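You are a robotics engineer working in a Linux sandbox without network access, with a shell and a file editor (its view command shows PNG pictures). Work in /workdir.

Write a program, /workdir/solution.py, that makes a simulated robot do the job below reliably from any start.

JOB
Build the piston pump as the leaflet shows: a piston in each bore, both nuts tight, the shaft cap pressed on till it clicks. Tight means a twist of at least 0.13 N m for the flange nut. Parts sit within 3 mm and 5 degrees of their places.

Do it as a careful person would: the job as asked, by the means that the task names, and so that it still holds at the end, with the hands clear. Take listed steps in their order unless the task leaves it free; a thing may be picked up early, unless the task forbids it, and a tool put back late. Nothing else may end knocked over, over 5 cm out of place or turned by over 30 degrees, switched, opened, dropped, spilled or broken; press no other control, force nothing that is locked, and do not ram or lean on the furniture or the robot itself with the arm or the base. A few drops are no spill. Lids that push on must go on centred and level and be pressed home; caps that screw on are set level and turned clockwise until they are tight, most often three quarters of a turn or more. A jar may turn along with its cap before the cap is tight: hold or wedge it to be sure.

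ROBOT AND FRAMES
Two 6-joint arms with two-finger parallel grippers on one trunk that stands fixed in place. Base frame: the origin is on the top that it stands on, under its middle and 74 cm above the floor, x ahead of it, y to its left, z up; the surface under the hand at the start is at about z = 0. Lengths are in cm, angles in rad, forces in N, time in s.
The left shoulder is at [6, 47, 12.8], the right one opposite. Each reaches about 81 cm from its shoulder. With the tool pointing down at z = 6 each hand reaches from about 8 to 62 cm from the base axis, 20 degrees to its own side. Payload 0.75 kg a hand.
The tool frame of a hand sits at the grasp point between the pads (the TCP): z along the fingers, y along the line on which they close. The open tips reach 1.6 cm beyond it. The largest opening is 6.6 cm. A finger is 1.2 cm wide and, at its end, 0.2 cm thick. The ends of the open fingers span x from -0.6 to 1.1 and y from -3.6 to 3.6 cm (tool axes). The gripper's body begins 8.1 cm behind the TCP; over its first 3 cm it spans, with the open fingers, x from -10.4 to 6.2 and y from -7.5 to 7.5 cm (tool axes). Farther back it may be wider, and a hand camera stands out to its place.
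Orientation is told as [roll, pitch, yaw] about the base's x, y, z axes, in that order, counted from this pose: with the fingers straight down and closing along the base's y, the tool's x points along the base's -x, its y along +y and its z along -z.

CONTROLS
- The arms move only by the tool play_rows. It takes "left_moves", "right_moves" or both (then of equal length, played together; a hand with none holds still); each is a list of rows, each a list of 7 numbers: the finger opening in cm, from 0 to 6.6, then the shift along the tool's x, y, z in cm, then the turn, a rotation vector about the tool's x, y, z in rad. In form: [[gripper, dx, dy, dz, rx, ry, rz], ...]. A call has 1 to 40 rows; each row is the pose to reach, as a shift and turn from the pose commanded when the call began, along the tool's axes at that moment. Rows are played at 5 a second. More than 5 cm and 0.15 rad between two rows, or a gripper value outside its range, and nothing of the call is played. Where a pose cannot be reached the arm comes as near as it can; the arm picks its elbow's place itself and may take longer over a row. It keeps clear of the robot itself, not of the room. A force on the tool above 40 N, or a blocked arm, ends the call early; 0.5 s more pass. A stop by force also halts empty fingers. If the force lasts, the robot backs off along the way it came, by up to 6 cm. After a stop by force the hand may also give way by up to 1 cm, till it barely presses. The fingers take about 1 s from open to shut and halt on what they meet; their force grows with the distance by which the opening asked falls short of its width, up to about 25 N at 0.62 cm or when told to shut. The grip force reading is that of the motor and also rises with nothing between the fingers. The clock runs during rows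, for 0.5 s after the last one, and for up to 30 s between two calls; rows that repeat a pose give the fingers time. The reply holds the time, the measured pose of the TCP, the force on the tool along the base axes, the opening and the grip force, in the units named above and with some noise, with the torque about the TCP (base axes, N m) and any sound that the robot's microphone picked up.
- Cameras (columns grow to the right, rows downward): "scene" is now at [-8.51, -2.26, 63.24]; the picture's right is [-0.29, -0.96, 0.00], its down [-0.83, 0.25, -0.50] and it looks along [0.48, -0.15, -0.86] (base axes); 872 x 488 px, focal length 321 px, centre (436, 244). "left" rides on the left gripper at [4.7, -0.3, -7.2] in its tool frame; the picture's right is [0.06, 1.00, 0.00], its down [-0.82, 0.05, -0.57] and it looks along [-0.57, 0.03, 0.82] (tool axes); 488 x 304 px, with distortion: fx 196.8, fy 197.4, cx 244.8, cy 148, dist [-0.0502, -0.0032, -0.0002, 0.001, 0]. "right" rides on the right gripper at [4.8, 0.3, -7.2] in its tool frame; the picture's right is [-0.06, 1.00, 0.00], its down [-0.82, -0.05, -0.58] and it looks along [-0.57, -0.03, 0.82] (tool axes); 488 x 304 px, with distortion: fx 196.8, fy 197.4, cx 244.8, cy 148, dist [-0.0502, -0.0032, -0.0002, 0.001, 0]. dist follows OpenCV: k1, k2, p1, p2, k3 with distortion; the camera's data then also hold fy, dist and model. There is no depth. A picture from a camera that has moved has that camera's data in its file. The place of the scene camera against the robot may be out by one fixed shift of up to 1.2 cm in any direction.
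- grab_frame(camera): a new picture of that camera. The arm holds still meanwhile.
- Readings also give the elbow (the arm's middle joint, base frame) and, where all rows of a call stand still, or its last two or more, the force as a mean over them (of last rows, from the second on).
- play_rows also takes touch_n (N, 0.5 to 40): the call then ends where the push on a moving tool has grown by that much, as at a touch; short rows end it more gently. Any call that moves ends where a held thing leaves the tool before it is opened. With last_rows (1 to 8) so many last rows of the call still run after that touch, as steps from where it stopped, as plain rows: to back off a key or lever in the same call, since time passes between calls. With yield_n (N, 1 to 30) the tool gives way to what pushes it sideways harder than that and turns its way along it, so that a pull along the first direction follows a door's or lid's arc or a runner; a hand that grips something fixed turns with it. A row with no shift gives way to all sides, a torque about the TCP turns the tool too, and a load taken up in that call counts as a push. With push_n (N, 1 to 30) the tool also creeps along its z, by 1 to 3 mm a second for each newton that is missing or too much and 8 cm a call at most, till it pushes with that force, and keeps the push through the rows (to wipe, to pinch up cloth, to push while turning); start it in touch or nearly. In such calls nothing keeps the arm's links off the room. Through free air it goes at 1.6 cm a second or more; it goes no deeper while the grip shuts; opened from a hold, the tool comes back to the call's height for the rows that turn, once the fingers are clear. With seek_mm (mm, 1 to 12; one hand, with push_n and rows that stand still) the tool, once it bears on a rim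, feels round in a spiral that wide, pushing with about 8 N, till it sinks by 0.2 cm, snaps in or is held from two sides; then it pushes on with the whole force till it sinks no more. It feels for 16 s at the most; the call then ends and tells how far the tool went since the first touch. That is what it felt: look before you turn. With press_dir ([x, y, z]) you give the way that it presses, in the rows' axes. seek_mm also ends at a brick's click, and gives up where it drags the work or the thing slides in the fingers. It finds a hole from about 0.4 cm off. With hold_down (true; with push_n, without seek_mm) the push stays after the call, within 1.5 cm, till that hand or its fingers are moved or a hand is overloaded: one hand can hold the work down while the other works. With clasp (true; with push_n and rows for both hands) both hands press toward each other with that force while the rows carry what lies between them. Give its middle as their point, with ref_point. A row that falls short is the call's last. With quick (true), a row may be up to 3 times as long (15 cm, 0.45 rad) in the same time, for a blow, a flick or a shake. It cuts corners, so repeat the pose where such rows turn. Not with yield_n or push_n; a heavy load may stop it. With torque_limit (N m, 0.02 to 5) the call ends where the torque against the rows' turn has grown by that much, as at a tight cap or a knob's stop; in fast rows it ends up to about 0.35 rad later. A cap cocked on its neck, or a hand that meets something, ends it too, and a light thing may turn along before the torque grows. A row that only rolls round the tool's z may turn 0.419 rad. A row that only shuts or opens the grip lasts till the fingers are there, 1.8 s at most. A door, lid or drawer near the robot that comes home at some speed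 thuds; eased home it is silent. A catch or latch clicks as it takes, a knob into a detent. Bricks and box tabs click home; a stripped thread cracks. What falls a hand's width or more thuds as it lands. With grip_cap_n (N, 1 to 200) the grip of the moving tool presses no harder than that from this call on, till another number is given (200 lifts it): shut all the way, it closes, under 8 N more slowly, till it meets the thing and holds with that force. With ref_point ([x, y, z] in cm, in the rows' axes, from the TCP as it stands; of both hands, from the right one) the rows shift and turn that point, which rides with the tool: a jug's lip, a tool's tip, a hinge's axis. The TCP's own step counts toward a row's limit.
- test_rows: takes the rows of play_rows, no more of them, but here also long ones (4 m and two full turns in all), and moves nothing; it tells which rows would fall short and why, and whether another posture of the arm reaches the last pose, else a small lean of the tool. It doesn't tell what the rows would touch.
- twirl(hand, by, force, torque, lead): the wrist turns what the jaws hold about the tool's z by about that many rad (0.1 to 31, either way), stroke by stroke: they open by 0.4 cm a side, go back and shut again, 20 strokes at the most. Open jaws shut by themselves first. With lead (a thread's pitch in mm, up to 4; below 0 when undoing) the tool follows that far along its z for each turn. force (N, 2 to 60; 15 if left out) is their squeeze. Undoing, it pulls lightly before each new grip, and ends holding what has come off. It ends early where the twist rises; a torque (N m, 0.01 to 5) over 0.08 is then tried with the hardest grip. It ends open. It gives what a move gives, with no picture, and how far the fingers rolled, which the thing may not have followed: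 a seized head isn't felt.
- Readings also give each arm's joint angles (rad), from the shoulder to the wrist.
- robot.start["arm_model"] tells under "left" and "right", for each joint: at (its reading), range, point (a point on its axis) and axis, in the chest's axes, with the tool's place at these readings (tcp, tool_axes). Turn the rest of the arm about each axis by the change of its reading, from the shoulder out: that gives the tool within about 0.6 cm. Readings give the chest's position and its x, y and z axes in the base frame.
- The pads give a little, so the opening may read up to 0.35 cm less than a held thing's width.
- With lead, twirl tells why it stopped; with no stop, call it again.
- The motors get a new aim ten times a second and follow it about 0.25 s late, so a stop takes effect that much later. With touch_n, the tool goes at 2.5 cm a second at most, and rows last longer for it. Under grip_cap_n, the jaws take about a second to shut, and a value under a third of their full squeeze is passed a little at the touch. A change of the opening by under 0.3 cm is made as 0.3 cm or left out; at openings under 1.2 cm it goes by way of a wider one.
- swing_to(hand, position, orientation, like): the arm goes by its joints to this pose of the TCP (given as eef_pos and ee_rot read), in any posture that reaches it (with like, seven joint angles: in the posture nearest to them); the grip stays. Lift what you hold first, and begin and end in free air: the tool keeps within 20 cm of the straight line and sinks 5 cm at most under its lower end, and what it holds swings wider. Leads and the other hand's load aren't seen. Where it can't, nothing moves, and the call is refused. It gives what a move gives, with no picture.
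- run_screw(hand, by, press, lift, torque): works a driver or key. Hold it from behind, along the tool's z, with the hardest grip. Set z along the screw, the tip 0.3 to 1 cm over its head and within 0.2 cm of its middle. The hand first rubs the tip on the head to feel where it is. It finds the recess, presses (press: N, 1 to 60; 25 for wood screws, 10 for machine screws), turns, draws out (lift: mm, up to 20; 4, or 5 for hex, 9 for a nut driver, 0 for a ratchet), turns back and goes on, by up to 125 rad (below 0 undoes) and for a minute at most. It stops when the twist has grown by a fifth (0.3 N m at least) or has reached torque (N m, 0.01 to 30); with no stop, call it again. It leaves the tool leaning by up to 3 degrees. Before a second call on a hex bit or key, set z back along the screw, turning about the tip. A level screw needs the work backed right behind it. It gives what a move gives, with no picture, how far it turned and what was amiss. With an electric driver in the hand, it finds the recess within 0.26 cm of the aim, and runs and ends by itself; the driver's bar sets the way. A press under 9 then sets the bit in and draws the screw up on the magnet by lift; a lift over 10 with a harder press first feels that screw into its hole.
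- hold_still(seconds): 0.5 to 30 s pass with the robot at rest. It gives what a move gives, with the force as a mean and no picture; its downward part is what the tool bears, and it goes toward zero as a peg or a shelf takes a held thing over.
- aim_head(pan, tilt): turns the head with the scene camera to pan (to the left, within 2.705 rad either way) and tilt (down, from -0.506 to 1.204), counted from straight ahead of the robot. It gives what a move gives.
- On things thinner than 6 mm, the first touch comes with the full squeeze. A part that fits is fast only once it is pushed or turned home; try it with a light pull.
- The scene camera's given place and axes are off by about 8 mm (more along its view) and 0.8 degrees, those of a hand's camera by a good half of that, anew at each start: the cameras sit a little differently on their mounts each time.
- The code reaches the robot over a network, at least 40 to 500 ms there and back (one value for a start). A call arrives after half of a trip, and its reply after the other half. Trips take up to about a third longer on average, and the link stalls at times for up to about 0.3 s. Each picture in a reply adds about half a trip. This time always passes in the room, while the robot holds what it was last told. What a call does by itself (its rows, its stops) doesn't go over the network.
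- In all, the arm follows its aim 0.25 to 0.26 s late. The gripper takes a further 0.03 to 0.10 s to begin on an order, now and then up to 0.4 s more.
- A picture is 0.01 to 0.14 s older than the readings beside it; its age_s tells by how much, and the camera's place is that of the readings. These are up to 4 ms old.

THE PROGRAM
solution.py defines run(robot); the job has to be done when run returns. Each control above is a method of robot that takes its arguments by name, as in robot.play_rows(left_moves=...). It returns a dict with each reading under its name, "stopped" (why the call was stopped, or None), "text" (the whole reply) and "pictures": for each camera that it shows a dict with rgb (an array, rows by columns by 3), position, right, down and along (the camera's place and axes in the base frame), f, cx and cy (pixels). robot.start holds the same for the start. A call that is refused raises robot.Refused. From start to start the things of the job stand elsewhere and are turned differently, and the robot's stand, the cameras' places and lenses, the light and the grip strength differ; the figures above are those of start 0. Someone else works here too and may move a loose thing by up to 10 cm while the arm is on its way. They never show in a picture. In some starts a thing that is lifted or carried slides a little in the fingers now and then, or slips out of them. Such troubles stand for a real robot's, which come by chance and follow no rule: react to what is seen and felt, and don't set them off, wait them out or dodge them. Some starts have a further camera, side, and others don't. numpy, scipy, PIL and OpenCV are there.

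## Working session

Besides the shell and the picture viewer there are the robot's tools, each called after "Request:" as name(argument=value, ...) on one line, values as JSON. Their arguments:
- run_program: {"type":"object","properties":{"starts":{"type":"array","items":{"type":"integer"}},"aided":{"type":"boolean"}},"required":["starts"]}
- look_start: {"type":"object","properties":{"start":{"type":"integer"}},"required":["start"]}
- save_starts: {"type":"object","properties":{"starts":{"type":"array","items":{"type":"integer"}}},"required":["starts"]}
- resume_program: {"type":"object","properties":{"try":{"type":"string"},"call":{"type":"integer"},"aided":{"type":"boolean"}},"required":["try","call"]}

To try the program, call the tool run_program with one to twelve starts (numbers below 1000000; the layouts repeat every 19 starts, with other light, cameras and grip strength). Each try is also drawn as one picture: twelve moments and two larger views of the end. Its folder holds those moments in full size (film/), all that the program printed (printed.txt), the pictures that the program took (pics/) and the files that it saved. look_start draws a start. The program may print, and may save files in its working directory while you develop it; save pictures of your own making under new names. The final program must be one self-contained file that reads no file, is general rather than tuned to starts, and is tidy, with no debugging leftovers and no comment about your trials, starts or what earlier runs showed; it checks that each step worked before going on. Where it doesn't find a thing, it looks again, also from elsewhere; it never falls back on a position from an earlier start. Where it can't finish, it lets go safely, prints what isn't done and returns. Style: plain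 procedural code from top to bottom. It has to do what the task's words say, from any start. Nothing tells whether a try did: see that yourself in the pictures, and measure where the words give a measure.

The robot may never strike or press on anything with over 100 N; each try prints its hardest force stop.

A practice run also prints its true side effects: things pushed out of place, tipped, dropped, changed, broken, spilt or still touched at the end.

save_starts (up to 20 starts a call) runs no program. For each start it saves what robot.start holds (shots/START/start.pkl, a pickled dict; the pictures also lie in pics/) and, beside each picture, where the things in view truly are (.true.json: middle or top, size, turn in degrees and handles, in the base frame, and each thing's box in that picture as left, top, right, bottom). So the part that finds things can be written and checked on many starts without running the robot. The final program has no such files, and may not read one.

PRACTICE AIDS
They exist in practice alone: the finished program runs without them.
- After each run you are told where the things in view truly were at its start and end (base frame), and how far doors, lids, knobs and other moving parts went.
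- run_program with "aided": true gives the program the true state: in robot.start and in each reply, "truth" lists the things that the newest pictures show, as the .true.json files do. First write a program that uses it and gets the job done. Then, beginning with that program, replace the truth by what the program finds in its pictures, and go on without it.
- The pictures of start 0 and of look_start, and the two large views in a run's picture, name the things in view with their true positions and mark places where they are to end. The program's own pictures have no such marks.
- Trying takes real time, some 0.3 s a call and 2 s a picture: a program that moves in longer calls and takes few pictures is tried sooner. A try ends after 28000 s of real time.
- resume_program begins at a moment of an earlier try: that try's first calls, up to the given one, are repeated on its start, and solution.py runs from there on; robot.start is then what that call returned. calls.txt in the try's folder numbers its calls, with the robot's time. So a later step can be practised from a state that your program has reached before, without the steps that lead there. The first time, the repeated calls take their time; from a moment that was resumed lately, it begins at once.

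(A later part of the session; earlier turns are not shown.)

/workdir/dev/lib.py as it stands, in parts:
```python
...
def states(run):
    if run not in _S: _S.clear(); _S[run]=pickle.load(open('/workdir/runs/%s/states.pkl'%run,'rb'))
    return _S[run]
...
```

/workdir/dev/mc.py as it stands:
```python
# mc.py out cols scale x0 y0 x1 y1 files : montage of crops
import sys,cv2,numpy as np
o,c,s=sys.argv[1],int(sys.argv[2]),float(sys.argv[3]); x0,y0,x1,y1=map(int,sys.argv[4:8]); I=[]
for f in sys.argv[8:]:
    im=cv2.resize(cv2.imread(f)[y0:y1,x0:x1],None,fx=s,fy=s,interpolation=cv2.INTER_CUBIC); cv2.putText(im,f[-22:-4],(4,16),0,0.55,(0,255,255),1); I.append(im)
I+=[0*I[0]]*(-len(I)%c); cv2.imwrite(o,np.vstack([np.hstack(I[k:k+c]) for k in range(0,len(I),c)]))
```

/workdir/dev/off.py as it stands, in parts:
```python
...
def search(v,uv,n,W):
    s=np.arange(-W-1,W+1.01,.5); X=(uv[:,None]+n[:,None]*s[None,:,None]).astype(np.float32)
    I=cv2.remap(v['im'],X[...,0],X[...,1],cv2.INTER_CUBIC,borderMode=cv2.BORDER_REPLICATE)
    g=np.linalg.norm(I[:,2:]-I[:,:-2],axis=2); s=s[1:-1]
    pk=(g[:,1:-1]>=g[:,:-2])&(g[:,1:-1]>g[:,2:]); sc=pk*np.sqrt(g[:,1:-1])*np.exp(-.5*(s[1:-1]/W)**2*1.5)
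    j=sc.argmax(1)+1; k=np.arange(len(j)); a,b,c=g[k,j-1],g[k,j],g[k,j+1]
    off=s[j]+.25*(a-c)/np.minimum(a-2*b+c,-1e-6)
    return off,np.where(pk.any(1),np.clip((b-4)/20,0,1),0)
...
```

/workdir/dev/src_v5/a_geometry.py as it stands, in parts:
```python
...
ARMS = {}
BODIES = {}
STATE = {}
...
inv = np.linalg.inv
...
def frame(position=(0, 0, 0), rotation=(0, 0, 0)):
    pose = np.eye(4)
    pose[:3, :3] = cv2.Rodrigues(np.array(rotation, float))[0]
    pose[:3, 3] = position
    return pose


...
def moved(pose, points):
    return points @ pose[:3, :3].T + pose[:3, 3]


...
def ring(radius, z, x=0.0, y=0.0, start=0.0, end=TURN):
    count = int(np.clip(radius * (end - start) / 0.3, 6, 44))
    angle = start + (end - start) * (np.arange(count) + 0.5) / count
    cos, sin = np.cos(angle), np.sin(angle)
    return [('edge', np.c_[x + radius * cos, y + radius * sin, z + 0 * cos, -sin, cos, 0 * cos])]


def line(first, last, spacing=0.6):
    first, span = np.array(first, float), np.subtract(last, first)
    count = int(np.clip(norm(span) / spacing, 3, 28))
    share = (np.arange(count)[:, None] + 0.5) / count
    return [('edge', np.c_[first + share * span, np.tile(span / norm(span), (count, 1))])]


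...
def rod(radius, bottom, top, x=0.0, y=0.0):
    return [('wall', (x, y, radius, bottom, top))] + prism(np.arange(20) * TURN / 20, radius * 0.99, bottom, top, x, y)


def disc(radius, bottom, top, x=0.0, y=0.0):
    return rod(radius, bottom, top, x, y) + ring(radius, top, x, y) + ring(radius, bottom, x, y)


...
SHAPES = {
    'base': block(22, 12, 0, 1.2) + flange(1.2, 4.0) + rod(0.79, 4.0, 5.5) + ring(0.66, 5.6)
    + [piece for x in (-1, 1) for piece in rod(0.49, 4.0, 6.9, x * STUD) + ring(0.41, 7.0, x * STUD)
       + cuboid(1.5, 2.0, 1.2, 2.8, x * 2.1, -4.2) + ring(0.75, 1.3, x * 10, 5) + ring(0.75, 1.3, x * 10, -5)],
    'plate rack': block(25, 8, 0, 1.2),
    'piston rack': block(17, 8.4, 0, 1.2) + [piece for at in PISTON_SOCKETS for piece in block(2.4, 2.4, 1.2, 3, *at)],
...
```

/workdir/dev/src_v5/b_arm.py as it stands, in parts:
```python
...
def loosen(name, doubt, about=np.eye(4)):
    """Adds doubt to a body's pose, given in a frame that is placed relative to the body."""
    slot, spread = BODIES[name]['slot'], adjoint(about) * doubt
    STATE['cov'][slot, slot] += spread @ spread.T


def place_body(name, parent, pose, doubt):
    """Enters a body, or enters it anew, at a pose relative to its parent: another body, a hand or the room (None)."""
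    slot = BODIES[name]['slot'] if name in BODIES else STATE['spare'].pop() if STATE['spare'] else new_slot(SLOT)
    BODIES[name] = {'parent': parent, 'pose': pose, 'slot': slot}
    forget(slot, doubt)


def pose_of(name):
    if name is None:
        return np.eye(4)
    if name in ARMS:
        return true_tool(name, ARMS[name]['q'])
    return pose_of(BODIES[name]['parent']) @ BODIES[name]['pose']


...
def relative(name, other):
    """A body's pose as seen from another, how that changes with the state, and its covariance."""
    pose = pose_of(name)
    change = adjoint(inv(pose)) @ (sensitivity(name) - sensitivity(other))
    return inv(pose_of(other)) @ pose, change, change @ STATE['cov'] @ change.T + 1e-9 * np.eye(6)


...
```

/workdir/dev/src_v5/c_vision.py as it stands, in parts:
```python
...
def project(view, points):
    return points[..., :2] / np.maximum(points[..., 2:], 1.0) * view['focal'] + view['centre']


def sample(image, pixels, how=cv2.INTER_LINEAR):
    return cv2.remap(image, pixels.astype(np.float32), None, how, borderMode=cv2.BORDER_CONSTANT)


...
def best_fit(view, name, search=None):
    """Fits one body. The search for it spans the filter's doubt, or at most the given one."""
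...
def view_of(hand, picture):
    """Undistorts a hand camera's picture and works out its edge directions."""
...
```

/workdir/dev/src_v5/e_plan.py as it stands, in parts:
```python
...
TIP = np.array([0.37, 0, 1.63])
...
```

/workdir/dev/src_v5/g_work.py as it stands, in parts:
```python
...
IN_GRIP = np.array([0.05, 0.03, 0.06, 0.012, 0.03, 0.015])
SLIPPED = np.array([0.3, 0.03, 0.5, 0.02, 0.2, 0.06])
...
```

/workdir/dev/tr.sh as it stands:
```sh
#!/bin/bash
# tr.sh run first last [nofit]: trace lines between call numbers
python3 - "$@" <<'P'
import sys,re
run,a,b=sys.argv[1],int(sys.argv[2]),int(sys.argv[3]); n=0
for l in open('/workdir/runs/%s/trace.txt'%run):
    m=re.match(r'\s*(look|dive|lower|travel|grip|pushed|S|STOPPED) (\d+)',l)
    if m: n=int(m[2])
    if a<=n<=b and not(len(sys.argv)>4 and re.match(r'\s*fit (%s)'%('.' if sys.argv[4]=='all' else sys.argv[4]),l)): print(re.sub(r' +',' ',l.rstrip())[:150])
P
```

View /tmp/a.png

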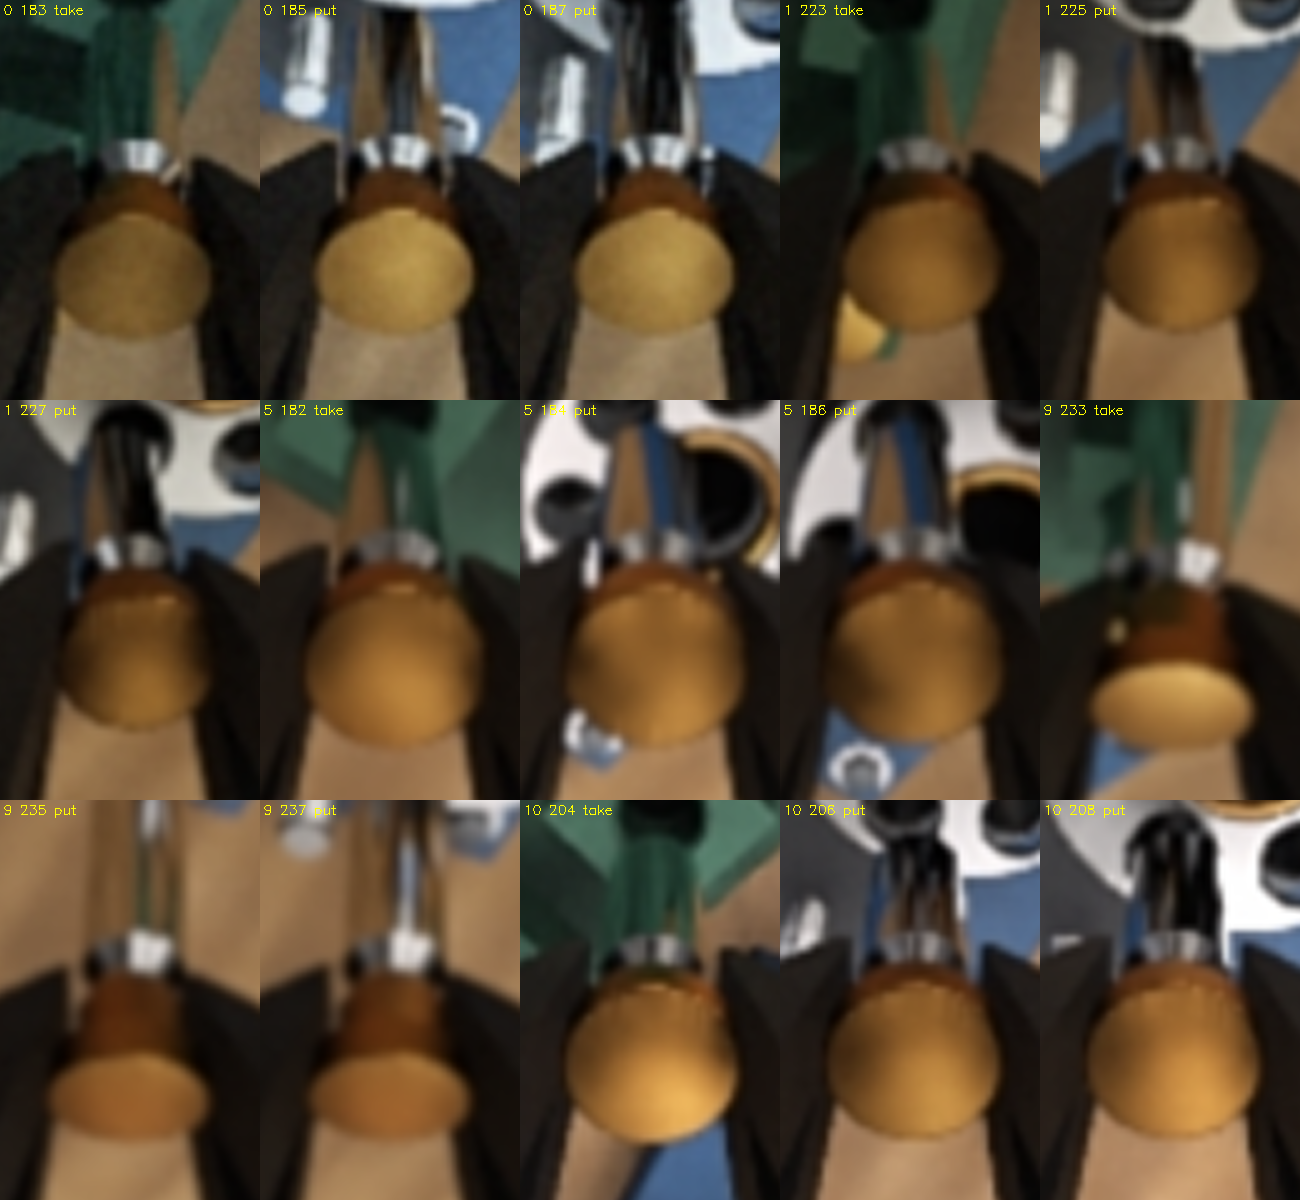

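```bash
cd /workdir/dev; cat > ins.py <<'E'
import sys,re,glob
for f in sorted(glob.glob('/workdir/runs/%s_start*/trace.txt'%sys.argv[1])):
    out=None
    for l in open(f):
        if l.startswith('PUT'):
            out=[f.split('/')[-2][9:],l[4:14]] if re.search(sys.argv[2],l) else None; D=[]
        if out is None: continue
        m=re.match(r'\s*dive (\d+) \[(.*?)\]',l)
        if m: D.append((m[1],m[2].split()))
        m=re.match(r'\s*lower (\d+) \[(.*?)\] lag \[(.*?)\] \[(.*?)\]',l)
        if m:
            if D: out.append('@%s n%d gate[%s]'%(D[-1][0],len(D),' '.join(D[-1][1]))); D=[]
            out.append('%.0f'%float(m[3].split()[2]))
        m=re.match(r'\s*pushed \d+ left (\S+)',l)
        if m: out.append('L'+m[1])
        m=re.match(r'\s*tilt (\S+)',l)
        if m: out.append('t'+m[1])
        m=re.match(r'\s*rests .*\[(.*)\]',l)
        if m or 'MISHAP' in l: print(' '.join(out),'R',' '.join(m[1].split()) if m else 'MISHAP'); out=None
E
python3 ins.py 050 piston
```

```text
0 piston 1 b t-0.001 t-0.000 t0.011 t0.051 R 0.13 0.02 -0.22 0.04 0. -0.
0 piston 4 b t0.023 t0.033 R 0.04 -0.08 -0.11 -0.04 -0.01 0.
0 piston 6 b @191 n5 gate[1.6 -0.4 2.6] 3 3 4 2 L-0.13 R 0.07 0.12 -0.06 0.05 -0.03 -0.
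0 piston 2 b @226 n4 gate[0. -0. 2.8] 5 4 7 5 L-0.04 R 0.08 -0.13 0. -0.05 -0.01 0.
0 piston 5 b @265 n9 gate[-23.5 -1.8 14.1] 18 17 16 16 17 21 23 25 25 27 27 L-0.16 R 0.05 -0.05 -0. -0.03 -0.11 0.
1 piston 1 b t0.002 t-0.004 t-0.001 t0.006 t0.017 t0.035 R 0.09 -0.04 -0.11 0.02 0. 0.
1 piston 4 b t0.012 t0.015 t0.016 t0.009 t0.022 t0.031 R 0.1 -0.04 -0.06 -0.02 0. -0.
1 piston 6 b @229 n3 gate[1.3 0.6 2.3] 0 4 3 2 L-0.04 R 0.12 -0.02 -0.04 -0. -0.01 0.
1 piston 2 b @269 n3 gate[1.1 0.3 2.5] 3 2 4 -0 L-0.35 R -0.01 -0.15 -0.05 -0.01 -0.01 0.
1 piston 5 b @320 n5 gate[-0.9 -0. 0.2] 3 3 6 8 11 14 17 20 23 15 L-0.93 R 0.29 0.11 1.37 0.05 -0.08 0.01
10 piston 1 b t0.013 t0.015 t0.010 t0.011 t0.019 R 0.02 -0.01 -0.09 0.02 0.01 0.
10 piston 4 b t0.021 t0.020 t0.035 R 0.06 -0.13 -0.1 -0.01 -0.03 0.
10 piston 6 b @210 n3 gate[0.5 -0.4 1.7] 4 4 3 2 L-0.04 R 0.14 -0.02 -0.06 -0.01 -0.05 0.
10 piston 2 b @247 n3 gate[0.6 0.4 1.4] 3 4 4 2 L-0.19 R -0.15 0.07 -0.06 0.05 -0. -0.
10 piston 5 b @280 n4 gate[-0.6 0.7 1.4] 2 3 2 L-0.04 R 0. 0.09 -0.01 0.03 -0.02 0.
10 piston 7 b @311 n3 gate[0.4 -0.7 2.2] 2 2 3 3 L-0.14 R -0.03 0.13 -0.07 0.06 -0.02 0.
10 piston 3 b @347 n3 gate[0.3 0. 1.] 2 2 0 L-0.08 R -0.1 0.12 0.06 0.03 -0.02 0.
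3 piston 1 b t0.009 t0.016 t0.036 R -0.02 0.06 -0.12 -0.12 0.24 0.
5 piston 1 b t-0.007 t-0.004 t0.000 t0.009 t0.012 t0.013 t0.017 t0.018 R 0.04 0.01 -0.15 0.05 0.01 0.03
5 piston 4 b t0.002 t0.004 t0.013 t0.022 t0.029 t0.057 R -0.02 -0. -0.11 -0.02 0.05 0.
7 piston 1 b t0.012 t0.017 t0.024 t0.032 R -0.01 -0.03 -0.1 -0.01 0.07 -0.
7 piston 4 b t0.013 t0.026 t0.033 R -0.04 -0.02 -0.1 -0.01 0.03 -0.
7 piston 6 b @220 n4 gate[1.3 0. 2.4] 6 4 5 6 7 L-0.03 R 0.13 -0. -0.08 -0.01 -0.03 0.
7 piston 2 b @269 n4 gate[1.4 -0.4 2.3] 0 4 2 L-0.03 R 0.03 0.03 0.02 0.01 0.02 0.
7 piston 5 b @304 n4 gate[1.5 0. 3.5] 6 3 3 6 7 7 L-0.19 R 0.1 0.11 -0.17 0.02 -0.03 0.
7 piston 7 b @388 n5 gate[1.1 0.1 0.9] 2 4 3 3 L-0.21 R -0.01 -0.04 -0.18 0. -0.01 0.
7 piston 3 b @437 n4 gate[0.2 -0.9 3.6] 6 4 6 8 8 L-0.08 R 0.2 -0.1 -0.33 -0.02 -0.04 -0.02
8 piston 1 b t0.009 t0.016 t0.009 t0.006 t0.003 R -0.15 -0.02 -0.04 0.02 0.04 -0.
8 piston 4 b t0.018 t0.005 t0.013 R -0. -0.1 -0.03 -0.01 0.01 -0.
8 piston 6 b @242 n4 gate[-0.5 0.4 2.7] 5 3 6 6 6 L-0.14 R 0.04 -0.05 -0.04 -0. -0. -0.
8 piston 2 b @278 n3 gate[0.5 0.6 1.3] 2 5 2 L0.01 R 0. -0.15 0.08 -0.01 0.01 -0.
8 piston 5 b @311 n3 gate[-0. -0. 1.7] 3 3 2 L-0.02 R -0.05 0.05 0.08 0.02 -0.02 -0.
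8 piston 7 b @349 n5 gate[-0.1 0.5 1.8] 2 2 2 L-0.02 R -0.04 0.03 -0.01 0.05 -0.01 0.
8 piston 3 b @386 n7 gate[0.3 -0.1 0.3] 1 2 -2 L-0.30 R -0.04 -0.17 -0.09 -0.03 -0.03 0.
9 piston 1 b t0.004 t0.016 t0.028 t0.050 R -0.05 0.04 -0.09 0.08 0.03 -0.
9 piston 4 b t0.012 t0.007 t0.023 t0.034 R 0. -0.06 -0.09 -0. 0.02 -0.
9 piston 6 b @242 n6 gate[0.9 -0.9 2.8] 5 3 2 2 L-0.02 R 0.15 -0.05 -0.03 0.01 -0.07 0.
9 piston 2 b @288 n4 gate[0.9 -0.1 3.1] 3 3 2 2 L-0.09 R 0.06 0.03 -0.05 0.02 -0.07 -0.
9 piston 5 b @343 n6 gate[1. -0.6 3.7] 4 5 6 6 8 L0.02 R 0.11 -0.12 -0.05 -0. -0.06 0.
9 piston 7 b @441 n4 gate[1.8 -1.4 5.1] 8 5 6 7 7 L-0.16 R -0.05 0.03 -0.02 0.06 0.02 -0.
```

```bash
cd /workdir/runs; ../dev/tr.sh 050_start5 208 208;  ../dev/tr.sh 050_start9 448 453 'base'; ../dev/tr.sh 050_start8 536 540; ../dev/tr.sh 050_start10 548 566 'base|retainer|barrel'; python3 ../dev/mc.py /tmp/a.png 3 1 320 60 760 500 050_start5/o208.jpg 050_start9/o453.jpg 050_start8/o540.jpg 050_start10/o55[0-9].jpg 050_start10/o56[0-9].jpg
```

```text
 look 208 left
 fit base 0.76/0.40 [ 0.02 0.03 -0.02 0. 0. -0. ]
 fit retainer 0.85/0.74 [-0.06 -0.01 0. 0. -0.01 -0. ]
 fit barrel 0.36/0.19 [ 0.01 0. -0. 0. -0. -0.01]
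 fit piston 1 0.43/0.52 [-0.02 -0.21 -0.18 0.01 -0. -0.05]
 fit piston 1 0.36/0.52 [-0.07 -0.13 -0.68 0.01 -0.01 -0.03]
 fit piston 1 0.28/0.66 [-0.04 0.04 -0.49 -0.01 0. 0.01]
 fit piston 1 0.40/0.75 [-0.07 -0.18 0.59 0. -0.02 -0.04]
 fit piston 1 0.48/0.80 [-0.04 0.15 -0.06 -0.16 -0.07 0.03]
 fit piston 1 0.48/0.80 [-0.04 0.13 -0.05 -0.17 -0.07 0.02]
!! MISHAP piston 1 ['press', '<lambda>', 'check_bores'] [30.29 5.62 9.66]
== checkpoint mishap208 call 208 t 385.1 cpu 23
 LOSE piston 1
 grip 448 3.0 -> width 2.97 force 0.0
 look 450 right
 fit piston 7 0.69/0.67 [-0.1 0.08 -0.04 0.06 0.03 0.02]
 fit piston 7 0.57/0.67 [-0.54 0.26 -0.8 -0.06 -0.07 0.01]
 fit retainer 0.60/0.38 [ 0.09 -0.02 0. -0. 0. -0.03]
 rests piston 7 [-0.05 0.03 -0.02 0.06 0.02 -0. ]
PRESS ['piston 7']
 travel 451 right [30.1 -5.91 17.08] miss [-0. -0.02 -0.2 ] t 805.1
 dive 452 [0.9 0.1 1. ] rot [-2. 1. 1.] n 3 trim [-2. 4. 1. 0. 2. -1.]
 look 453 right
 fit retainer 0.64/0.26 [-0.06 0.02 0. -0. -0. -0. ]
 fit barrel 0.58/0.17 [-0.05 -0.03 -0.01 -0.04 0.01 -0.02]
 fit piston 7 0.37/0.43 [ 0.03 -0.07 -0.45 0.01 0. -0. ]
 fit piston 7 0.43/0.39 [-0.12 -0.07 0.38 0.01 -0.02 -0.03]
 fit piston 7 0.33/0.50 [-0.12 -0.05 -0.57 0.01 -0.01 -0.03]
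 fit piston 7 0.25/0.38 [ 0.12 -0.14 0.06 0.01 0.01 -0. ]
 fit piston 7 0.51/0.25 [-0.29 -0.32 0.02 0.17 -0.11 -0.05]
 fit piston 7 0.45/0.25 [ 0.05 -0.14 -0. 0.06 0.03 -0.01]
!! MISHAP piston 7 ['press', '<lambda>', 'check_bores'] [30.14 -5.99 9.67]
== checkpoint mishap453 call 453 t 806.9 cpu 53
 LOSE piston 7
 lower 536 [28.26 5.17 14.04] lag [ 2.1 1.1 11.9] [-1.5, 0.2, 9.4]
 pushed 536 left 0.07 [2.7 1. 0.7]
 look 537 right
 fit housing 0.63/0.56 [-0.31 0.09 0.02 0.01 0.03 0.01]
 fit housing 0.64/0.56 [-0.31 0.09 0.03 0.01 0.03 0.01]
 hold True [-5.78 -0.06 -7.98 0.19 0.62 0.59]
 grip 538 6.2 -> width 6.14 force 0.0
 look 540 right
 fit base 0.66/0.04 [ 0.03 -0.02 -0.01 -0. -0. -0. ]
!! MISHAP housing ['install', 'carry', 'put'] [28.36 5.23 4. ]
== checkpoint mishap540 call 540 t 855.4 cpu 44
 LOSE housing
 travel 548 right [29.11 3.05 21.3 ] miss [0.09 0.07 0.06] t 900.8
 look 549 right
 fit bearing 0.75/1.00 [ 0. 0. -0. 0. -0. 0.]
 fit bearing 0.76/1.00 [ 0. 0. 0. 0. -0. 0.]
 fit shaft 0.73/0.51 [ 0.03 0.05 0.01 -0.01 -0. -0.01]
 hold True [-0.62 -0.01 -1.79 0.47 0.01 3.1 ]
 dive 550 [0.1 0.2 1.4] rot [-2. -2. 2.] n 1 trim [-0. 1. 3. -1. -2. -2.]
 look 551 right
 fit bearing 0.74/1.00 [ 0. 0. 0. 0. -0. 0.]
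 fit bearing 0.75/1.00 [ 0.01 0. 0. -0. -0. 0. ]
 fit shaft 0.73/0.30 [ 0.04 -0. 0.02 -0. 0. 0. ]
 hold True [-0.62 -0.01 -1.79 0.48 0.01 3.1 ]
 dive 552 [ 0.8 -1. -0.2] rot [-0. 5. -2.] n 2 trim [ 0. 0. 3. 1. -0. -1.]
 dive 553 [-0.5 -0.4 -0.5] rot [ 1. 2. -2.] n 3 trim [ 0. 1. 1. 1. 1. -0.]
 dive 554 [-0. 0.1 4.1] rot [-8. 3. -1.] n 3 trim [ 0. 1. 1. 1. 1. -0.]
 lower 555 [29.23 3.03 17.91] lag [1.3 0.2 6.1] [1.8, 5.5, 12.9]
 lower 556 [29.22 3.02 17.77] lag [ 2.1 0.4 10.3] [3.8, 6.7, 13.8]
 lower 557 [29.22 2.99 17.72] lag [ 2.9 0.4 15.1] [3.1, 7.8, 16.6]
 lower 558 [29.24 3.07 17.73] lag [ 3.9 0.5 20.3] [2.7, 5.2, 20.5]
 lower 559 [29.26 3.06 17.65] lag [ 3.9 0.4 24.2] [0.7, 2.9, 19.5]
 lower 560 [29.23 3.03 17.04] lag [ 3.6 0.4 23.3] [3.3, 5.8, 20.5]
 lower 561 [29.28 2.97 16.78] lag [ 4.6 -0.2 27.9] [-2.2, -3.1, 16.7]
 lower 562 [29.16 2.97 16.39] lag [ 4.7 0.2 28.2] [2.1, 3.5, 20.4]
 lower 563 [29.09 2.83 15.19] lag [ 2.8 0.3 20.2] [3.5, 7.7, 17.9]
!! MISHAP bearing ['lower', 'follow', 'send'] [29.22 3.03 11.56]
== checkpoint mishap564 call 564 t 932.8 cpu 53
 LOSE bearing
 grip 565 3.58 -> width 3.53 force 0.1
```

View /tmp/a.png

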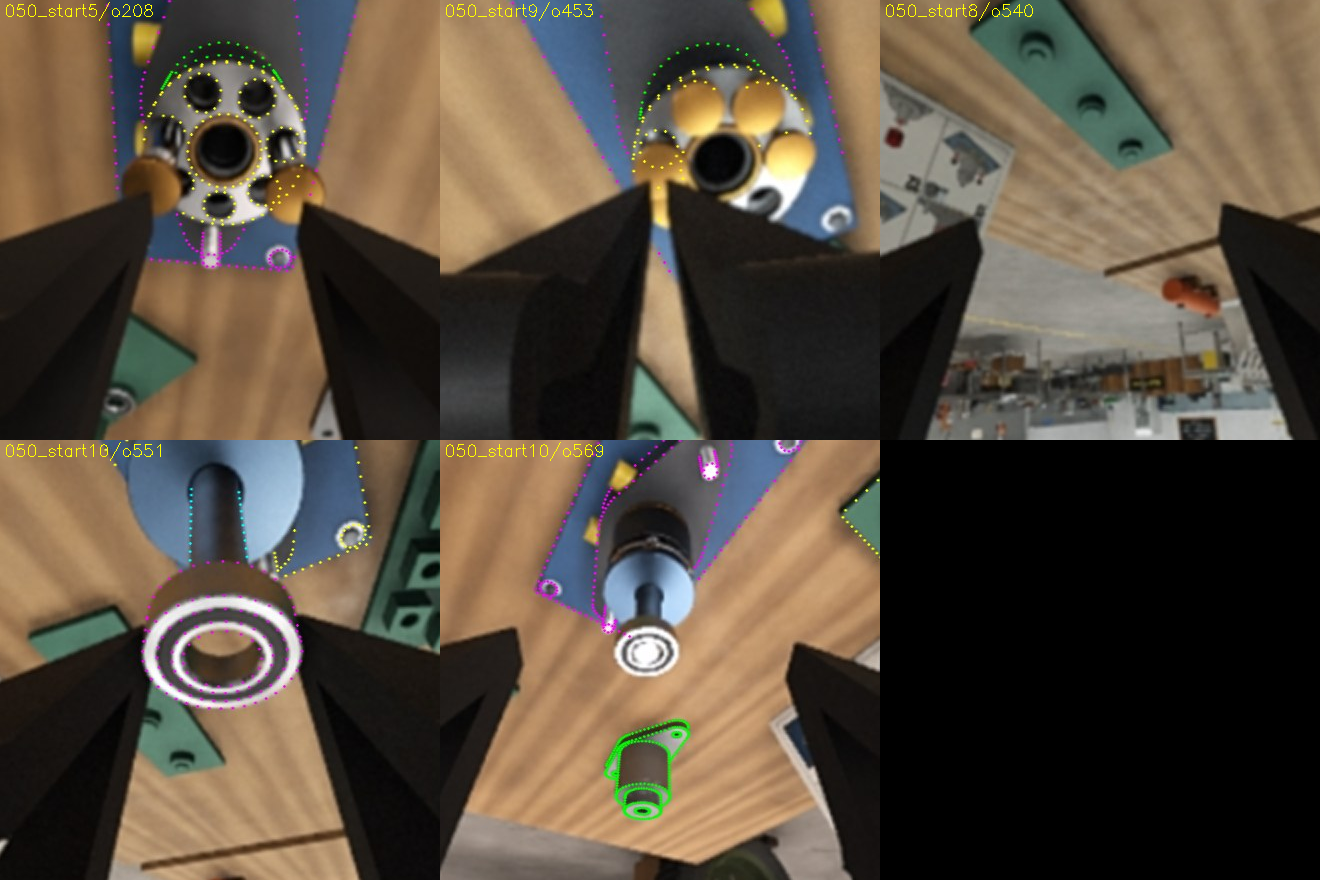

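```bash
cd /workdir/dev; python3 ins.py 050 'PUT (valve|barrel|collar|retainer|shaft|thrust|bearing|housing|nut|cap)' | sort -k2,2 -s | cut -c1-230
```

```text
0 barrel bas @68 n6 gate[-0.7 0.4 -0.2] -0 L-0.02 R -0.02 -0.04 -0. 0.01 0. 0.01
1 barrel bas @83 n4 gate[0.2 -0.3 -0.5] -0 L-0.01 R -0.01 -0.02 0.02 -0. -0.01 -0.
10 barrel bas @76 n3 gate[-0.6 -0.1 -0.5] 1 4 7 10 12 L0.10 R 0.04 -0.07 0.04 0. -0.01 -0.
2 barrel bas @152 n3 gate[0.2 0.3 -0.1] -0 L-0.02 R -0.19 0.01 -3.34 0.03 -0.01 0.01
3 barrel bas @75 n3 gate[-0.3 0.1 1.] 0 2 L-0.06 R -0.01 -0.04 0.03 -0. -0.01 0.
4 barrel bas @77 n4 gate[-0.3 -0.2 -0.1] -2 L-0.15 R -0.26 -0.13 -3.44 0.01 -0. -0.01
5 barrel bas @70 n3 gate[0.3 0.1 0.3] 0 L0.01 R -0.02 0.04 0.02 -0.01 -0.01 -0.
7 barrel bas @71 n3 gate[0.1 0.3 -0.4] -0 L-0.04 R -0.05 -0.02 0.01 -0.01 -0.01 -0.01
8 barrel bas @68 n5 gate[0.8 0.3 0.4] 1 1 L-0.14 R 0.07 -0.02 0.02 -0.01 -0.01 -0.
9 barrel bas @79 n5 gate[-0.8 0.1 -0.] 2 3 L-0.00 R 0.05 -0.01 0.04 -0. 0. 0.01
10 bearing ba @554 n4 gate[-0. 0.1 4.1] 6 10 15 20 24 23 28 28 20 R MISHAP
7 bearing ba @544 n3 gate[1.1 0.4 7.1] 4 8 10 16 20 22 22 22 21 22 20 21 23 L-0.01 R -0.02 0.03 -0.01 -0. -0. 0.01
8 bearing ba @476 n5 gate[0.1 -0.8 3.1] 5 11 14 14 15 12 15 20 19 20 20 22 24 L0.03 R -0.03 -0.01 0.02 -0. 0. 0.
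7 cap barrel @836 n4 gate[-0.5 0.3 3.2] 0 -2 L-0.19 R 0.05 0.03 -0.26 0.03 -0.03 -0.02
0 collar bar @87 n3 gate[0.1 -0.3 0.5] 1 1 L-0.12 R 0.04 0.01 -0.01 0.01 0. -0.
1 collar bar @105 n6 gate[0.7 -0.6 -0.7] 2 3 L-0.04 R 0.02 0.07 -0.04 -0. 0.01 0.01
10 collar bar @100 n4 gate[-0.4 0.1 0.4] -0 L-0.02 R -0.08 0.06 -0.02 0. 0. 0.
3 collar bar @95 n3 gate[-0.6 -0.3 0.3] 0 2 L-0.02 R 0.03 -0.01 -0.02 0. 0. 0.01
4 collar bar @99 n5 gate[0.5 0. -0.9] -2 L-0.17 R 0.07 0.05 -0. -0. 0.01 0.
5 collar bar @92 n5 gate[0.3 0.5 1.2] 1 1 L-0.13 R -0.01 -0.02 -0.02 -0. 0.01 0.
7 collar bar @92 n5 gate[0.1 0.1 0.4] 0 L0.00 R 0.02 0.07 0.01 -0. 0.01 0.
8 collar bar @92 n5 gate[-0.1 0.1 0.9] 1 1 L-0.15 R -0.04 0.06 -0.01 0. 0.01 0.
9 collar bar @99 n3 gate[-0.4 0. 0.2] -0 L-0.01 R 0.02 -0.05 0.03 0.01 0.01 0.
7 housing ba @572 n1 gate[-0.8 0.5 -3.6] -4 @578 n3 gate[0.1 0.2 0.2] 0 1 -0 -1 0 0 -0 0 L0.02 R 0.04 -0.05 -0.03 -0.02 -0.01 0.01
8 housing ba @504 n1 gate[-2.7 -1. -5.4] -8 @511 n4 gate[0.2 -1.1 1.3] -1 -0 -1 -1 7 12 L2.94 @523 n3 gate[-1. 0.7 -1.4] -0 0 -1 1 1 0 -0 2 4 7 9 12 12 L0.07 R MISHAP
7 nut 1 base @604 n3 gate[0.1 0.3 -0.2] 0 L0.02 R 0.05 0.06 0.18 0.02 0.02 -0.02
7 nut 2 base @710 n3 gate[0.2 -0.1 7.5] 0 2 5 8 11 12 L0.16 R 0.03 0.02 0.2 0.01 0.03 -0.01
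0 retainer b R 0.02 0.05 0.09 0.02 -0. -0.
1 retainer b R 0.01 0.14 0.09 0.01 0. 0.
10 retainer b R 0. -0.02 0.07 0.02 -0. 0.
3 retainer b @116 n3 gate[0.7 0.1 4.4] 2 5 8 11 12 L0.11 R -0. 0.16 0.07 -0. 0. 0.
5 retainer b @114 n4 gate[-0.7 0.2 3.8] 3 6 9 10 L-0.02 R 0.03 0.02 0.09 0.01 -0.01 0.
7 retainer b @112 n3 gate[1.1 1.3 4.2] 4 8 11 12 L0.25 R 0.01 0.1 0.07 -0.01 -0. -0.01
8 retainer b @116 n4 gate[1. -0.4 3.9] 3 6 8 9 L-0.07 R 0.11 0.19 0.32 -0.11 0.1 0.
8 retainer b R 0.05 0.11 0.08 0.01 -0. -0.01
9 retainer b @121 n4 gate[1.7 0.6 4.9] 4 8 10 12 L0.17 R 0. 0. 0.07 0. 0.01 0.01
10 shaft barr @384 n4 gate[1.4 1. 6.2] 8 13 18 22 27 31 31 32 L4.12 @397 n2 gate[0.1 0.3 3.] 8 13 18 22 27 32 L3.98 @409 n3 gate[1.6 0. 3.5] 8 12 17 22 27 31 32 L3.84 @423 n4 gate[-0.1 0.8 2.1] 1 0 1 6 12 9 8 L-0.08 R 0.05 -0. -0.
7 shaft barr @484 n3 gate[-0.2 -0.5 0.8] -0 0 0 1 1 0 L-0.24 R 0.31 0.03 -0.49 0.01 -0.04 0.12
8 shaft barr @422 n7 gate[-1.1 0.5 -0.4] 0 1 3 -0 1 3 6 L0.03 R 0.05 -0.03 -0.02 -0.02 -0.02 -0.03
10 thrust pla @450 n3 gate[-0.9 -0.6 -1.] -2 -1 -0 0 -1 -0 L-0.02 R -0.05 0.02 -0.28 0.1 -0.03 -0.
10 thrust pla @474 n3 gate[-0. -0.4 3.9] 4 -0 0 -1 -0 1 2 3 3 L-0.16 R -0.15 -0.07 -0.27 0.06 -0.08 -0.
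10 thrust pla @501 n3 gate[-0.1 -0.7 -0.2] -1 -1 -0 0 -0 1 1 3 L0.00 R -0.03 0.01 -0.28 0.04 -0.09 -0.
10 thrust pla @527 n3 gate[0.3 -0.3 -0.7] -1 0 -2 -1 1 -0 -1 L-0.09 R -0.03 0. -0.07 0. 0. -0.
7 thrust pla @512 n3 gate[-0.5 -1.1 0.5] -1 -0 0 0 -0 0 1 3 6 8 10 12 L0.03 R 0.08 0. 0.04 -0.01 0. -0.
8 thrust pla @448 n3 gate[-0. 0.4 -0.] 1 2 1 -1 0 2 1 L-0.02 R 0.03 0.02 -0. 0.01 -0.01 -0.
0 valve plat @44 n3 gate[0.1 -0.1 0.2] -0 0 L0.02 R -0.05 -0.01 0. 0.01 -0.01 -0.
1 valve plat R MISHAP
1 valve plat @60 n4 gate[-0.3 0.1 0.8] 0 -0 L-0.03 R 0.01 0.03 0.01 0. -0. -0.
10 valve plat @50 n6 gate[0.3 -1.6 2.3] 0 1 3 5 8 10 12 L0.06 R 0.2 -0.1 -0.01 0.01 -0. 0.
2 valve plat @56 n3 gate[-0.5 0.3 4.] -0 2 4 6 8 11 12 L0.05 R -0.02 0.03 0.02 0. -0.01 0.
3 valve plat @49 n5 gate[0. 0.2 -0.] -0 1 3 5 8 10 12 L0.05 R -0.03 0.05 0.03 0. -0.01 -0.
4 valve plat @49 n7 gate[-0.7 0.9 4.2] -1 1 4 6 9 11 12 L0.08 R -0.06 0.06 0.01 0. -0.01 0.
5 valve plat @47 n5 gate[-0.3 0.3 0.9] -1 0 3 L0.03 R 0.01 0.05 0.01 0. -0.01 0.
7 valve plat @50 n4 gate[-0. 0.4 0.7] 1 0 L-0.04 R -0. 0.05 0.02 0.01 -0. 0.
8 valve plat @46 n5 gate[0.9 -0.4 0.2] -1 -0 L-0.04 R 0.03 0.03 -0.01 0.01 -0. -0.
9 valve plat @51 n7 gate[0.5 -0.4 0.1] 1 2 6 8 12 12 L0.18 R -0.01 0.06 0.01 0. -0.01 0.
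```

```bash
cd /workdir/dev; cat > q2.py <<'E'
exec(open('lib.py').read())
D=[]
for s in (0,1,3,5,7,8,9,10):
    run='050_start%d'%s
    for n,(hand,chain,blob,pic) in states(run).items():
        c=chain[0]; name=c[1].get('name','')
        if 'piston' in name and c[0] in('check_hold','check_place','put'): D.append((s,n,c[0]+':'+chain[1][0],name,hand,blob,pic))
pickle.dump(D,open('/tmp/pist.pkl','wb')); print(len(D))
E
python3 q2.py; cat > q3.py <<'E'
exec(open('lib.py').read())
D=pickle.load(open('/tmp/pist.pkl','rb'))
def load(d):
    a,b,s=pickle.loads(d[5])
    for X,x in((ARMS,a),(BODIES,b),(STATE,s)): X.clear(); X.update(x)
    return view_of(d[4],d[6])
# vertical colour profile through the middle of the piston, in the piston's own frame, from take looks
rows=[]
for d in D:
    if d[2]=='check_hold:take':
        v=load(d); name=d[3]
        SH=SHAPES['piston']; SHAPES['piston']=ring(0.79,4.7)+[p for p in SH if p[0]=='solid']
        loosen(name,IN_GRIP,inv(BODIES[name]['pose'])@frame(TIP-(0,0,1.25))); f=best_fit(v,name); SHAPES['piston']=SH
        P=f['pose']; eye=inv(P)[:3,3]; a=np.arctan2(eye[1],eye[0])
        zs=np.arange(4.7,-0.6,-0.02); an=a+np.linspace(-1.4,1.4,40)
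        pts=np.array([[(0.545*np.cos(t),0.545*np.sin(t),z) for t in an] for z in zs])
        im=sample(v['image'],project(v,moved(P,pts)),cv2.INTER_CUBIC)
        rows.append((np.arctan2(np.hypot(*eye[:2]),eye[2]-3),im,f['merit']))
rows.sort(key=lambda r:r[0]); print([(round(r[0],2),round(r[2],2)) for r in rows])
im=np.hstack([r[1][:,4:-4] for r in rows]); im=cv2.resize(np.clip(im*1.3,0,255).astype(np.uint8)[...,::-1],None,fx=1,fy=3)
for z in (4.27,3.45,3.04,0): cv2.line(im,(0,int((4.7-z)/0.02*3)),(im.shape[1],int((4.7-z)/0.02*3)),(255,0,255),1)
cv2.imwrite('/tmp/a.png',im)
E
python3 q3.py | sed 's/np.float64//g; s/[()]//g' | cut -c1-600
```

```text
281Traceback (most recent call last):
  File "/workdir/dev/q3.py", line 14, in <module>
    P=f['pose']; eye=inv(P)[:3,3]; a=np.arctan2(eye[1],eye[0])
      ~^^^^^^^^
KeyError: 'pose'
```

View /tmp/a.png

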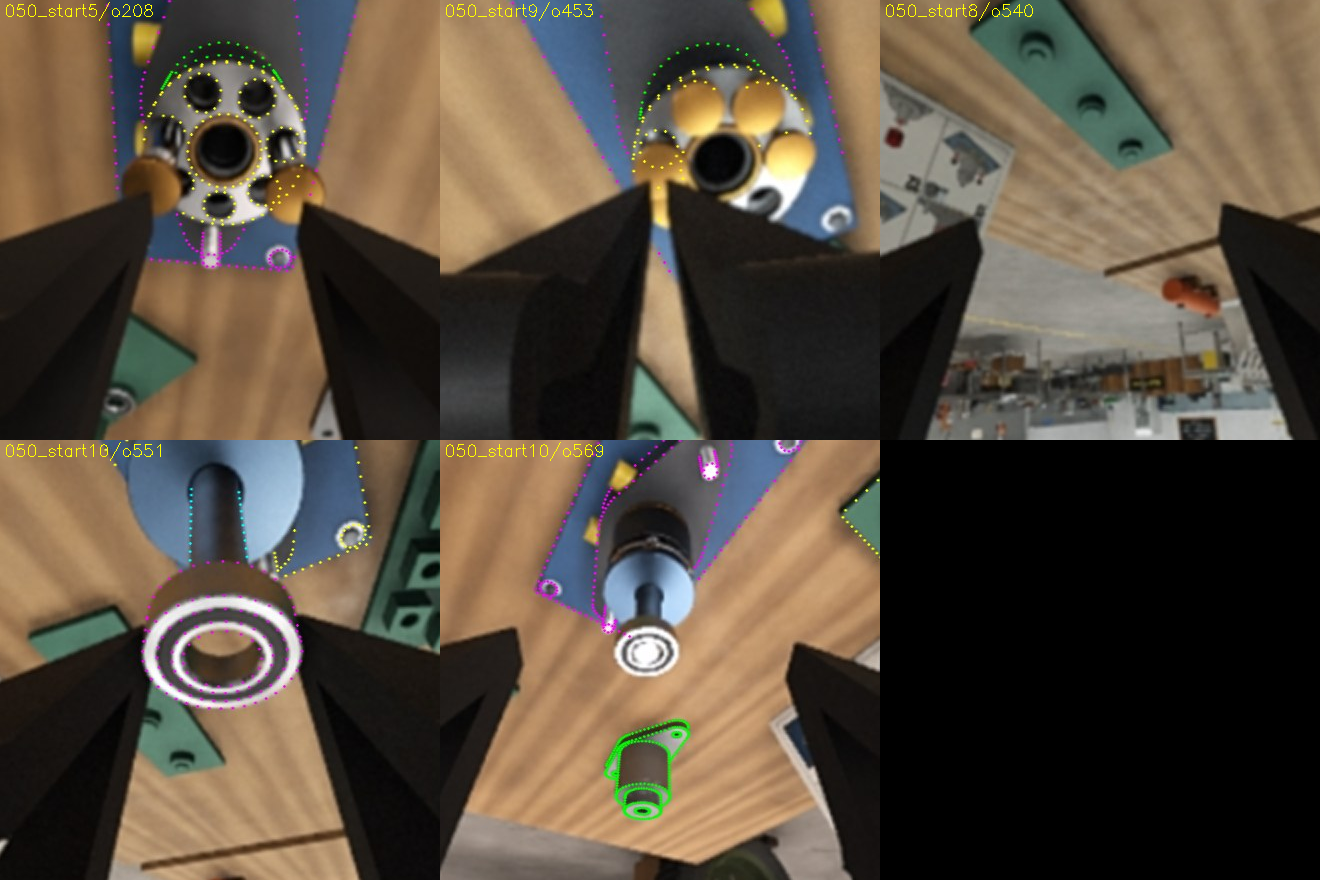

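```bash
cd /workdir/dev; sed -i 's|count = int(np.clip(radius \* (end - start) / 0.3, 6, 44))|count = int(np.clip(max(radius, 1.3) * (end - start) / 0.3, 6, 44))|' src/a_geometry.py; python3 q3.py | sed 's/np.float64//g; s/[()]//g' | cut -c1-600
```

```text
[0.4, 0.64, 0.41, 0.59, 0.42, 0.6, 0.42, 0.54, 0.42, 0.79, 0.43, 0.73, 0.45, 0.78, 0.48, 0.66, 0.48, 0.85, 0.48, 0.67, 0.49, 0.65, 0.49, 0.73, 0.49, 0.71, 0.49, 0.68, 0.49, 0.57, 0.5, 0.74, 0.5, 0.75, 0.51, 0.62, 0.53, 0.68, 0.53, 0.71, 0.54, 0.54, 0.54, 0.52, 0.55, 0.64, 0.56, 0.5, 0.56, 0.65, 0.64, 0.76, 0.7, 0.71, 0.71, 0.7, 0.71, 0.69, 0.72, 0.79, 0.72, 0.86, 0.73, 0.85, 0.73, 0.83, 0.75, 0.77, 0.77, 0.84, 0.82, 0.78, 0.84, 0.88, 0.87, 0.72, 0.88, 0.82, 0.96, 0.87]
```

View /tmp/a.png

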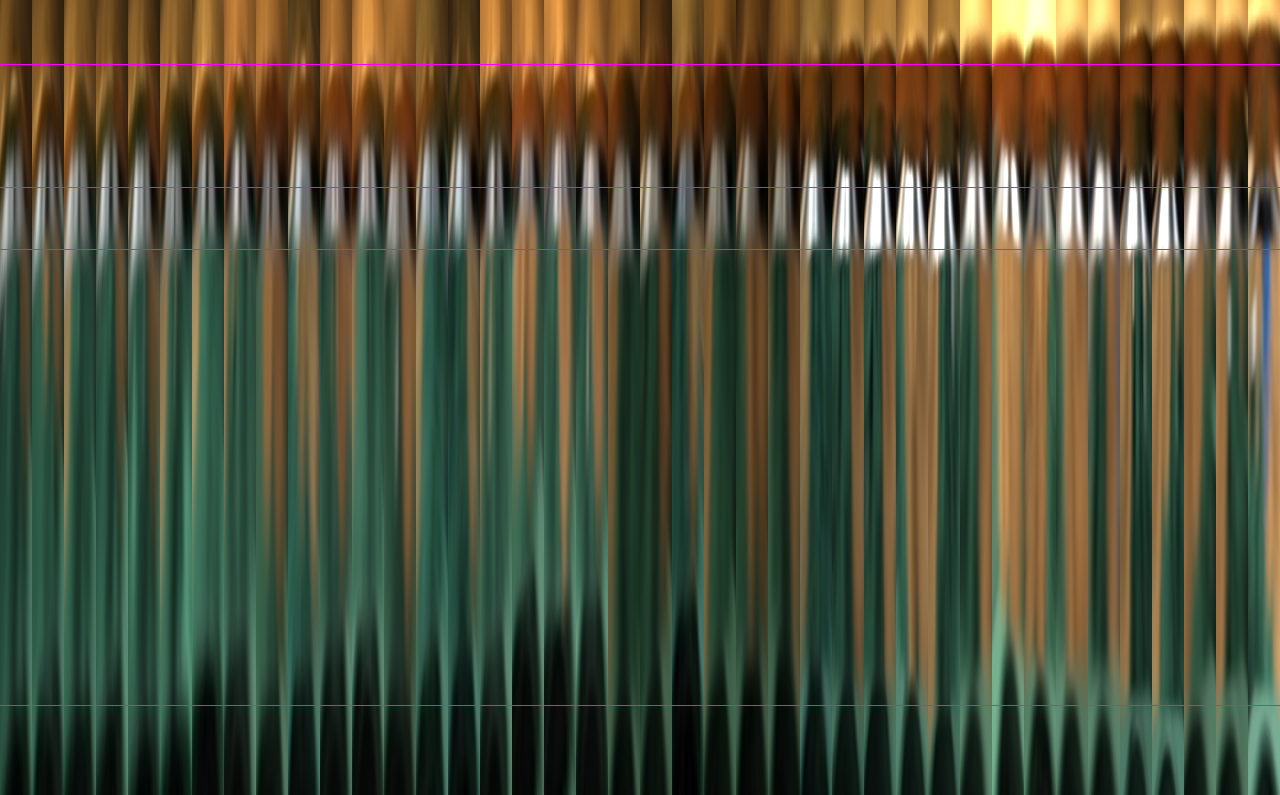

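```bash
cd /workdir/dev; cat > q4.py <<'E'
exec(open('lib.py').read())
D=pickle.load(open('/tmp/pist.pkl','rb'))
def load(d):
    a,b,s=pickle.loads(d[5])
    for X,x in((ARMS,a),(BODIES,b),(STATE,s)): X.clear(); X.update(x)
    return view_of(d[4],d[6])
def core(r,a,b): return [p for p in rod(r,a,b) if p[0]=='solid']
M={'M0':SHAPES['piston'],
   'M1':disc(0.79,4.27,4.7)+core(0.52,3.5,4.27)+ring(0.48,3.45)+ring(0.545,3.04)+core(0.545,0,3.04),
   'M2':disc(0.79,4.27,4.7)+core(0.52,3.5,4.27)+ring(0.48,3.45)+ring(0.545,3.0)+rod(0.545,0,3.0),
   'M3':disc(0.79,4.3,4.7)+core(0.52,3.5,4.3)+ring(0.5,3.5)+ring(0.545,3.0)+core(0.545,0,3.0)}
for m,S in M.items():
    SHAPES['piston']=S; R={}; prior=None
    for d in D:
        if d[2] in('check_hold:take','check_hold:put'):
            v=load(d); name=d[3]
            if d[2]=='check_hold:take': prior=BODIES[name]['pose'].copy(); key=d[0],d[1]
            place_body(name,d[4],prior,np.zeros(6)); pads=inv(prior)@frame(TIP-(0,0,1.25))
            loosen(name,IN_GRIP,pads); f=best_fit(v,name); P=relative(name,v['camera'])[0]
            loosen(name,SLIPPED,pads); g=best_fit(v,name)
            foot=lambda f:(inv(pose_of(d[4]))@pose_of(v['camera'])@f['pose'])[:3,3]-prior[:3,3]
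            R.setdefault(key,[]).append([f['merit'],g['merit']-f['merit'],*foot(f),*foot(g)])
    A=np.vstack([np.array(r) for r in R.values()]); W=np.vstack([np.array(r)-np.mean(r,0) for r in R.values()])
    print(m,'merit pct',np.percentile(A[:,0],(0,5,50)),'gain',np.percentile(A[:,1],(50,90,97,100)),'\n  mean',A[:,2:].mean(0),'sd',A[:,2:].std(0),'within',W[:,2:].std(0))
    print('  per start',{s:np.round(np.vstack([r for k,r in R.items() if k[0]==s])[:,2:5].mean(0),2).tolist() for s in (0,1,3,5,7,8,9,10)})
E
python3 q4.py
```

```text
M0 merit pct [0.413 0.463 0.536] gain [0.017 0.044 0.07  0.103] 
  mean [-0.084  0.03   0.063 -0.058  0.036  0.162] sd [0.118 0.064 0.053 0.213 0.072 0.148] within [0.082 0.025 0.028 0.166 0.034 0.103]
  per start {0: [-0.13, 0.03, 0.07], 1: [-0.03, 0.06, 0.02], 3: [-0.19, -0.03, 0.08], 5: [0.0, 0.04, 0.01], 7: [-0.13, -0.0, 0.07], 8: [-0.03, 0.04, 0.07], 9: [-0.18, 0.04, 0.04], 10: [-0.03, 0.02, 0.1]}
M1 merit pct [0.427 0.44  0.53 ] gain [0.017 0.043 0.057 0.134] 
  mean [-0.117  0.02   0.077 -0.254  0.033  0.178] sd [0.08  0.045 0.059 0.389 0.07  0.18 ] within [0.043 0.019 0.032 0.292 0.042 0.122]
  per start {0: [-0.14, 0.02, 0.08], 1: [-0.09, 0.05, 0.05], 3: [-0.16, -0.04, 0.07], 5: [-0.02, 0.02, 0.02], 7: [-0.14, -0.0, 0.09], 8: [-0.08, 0.04, 0.1], 9: [-0.19, 0.03, 0.05], 10: [-0.1, 0.0, 0.1]}
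M2 merit pct [0.411 0.466 0.546] gain [0.022 0.057 0.073 0.123] 
  mean [-0.169  0.035  0.092 -0.215  0.041  0.177] sd [0.079 0.062 0.056 0.173 0.068 0.112] within [0.029 0.025 0.025 0.127 0.03  0.047]
  per start {0: [-0.19, 0.04, 0.09], 1: [-0.16, 0.08, 0.05], 3: [-0.23, -0.03, 0.09], 5: [-0.07, 0.05, 0.03], 7: [-0.18, 0.0, 0.11], 8: [-0.12, 0.05, 0.09], 9: [-0.25, 0.04, 0.09], 10: [-0.15, 0.02, 0.12]}
M3 merit pct [0.424 0.46  0.531] gain [0.016 0.041 0.072 0.12 ] 
  mean [-0.166  0.025  0.091 -0.249  0.039  0.181] sd [0.078 0.047 0.058 0.237 0.067 0.122] within [0.026 0.019 0.024 0.163 0.03  0.069]
  per start {0: [-0.19, 0.02, 0.09], 1: [-0.14, 0.06, 0.05], 3: [-0.23, -0.04, 0.1], 5: [-0.06, 0.02, 0.02], 7: [-0.2, -0.0, 0.12], 8: [-0.14, 0.05, 0.09], 9: [-0.24, 0.03, 0.09], 10: [-0.12, 0.01, 0.11]}
```

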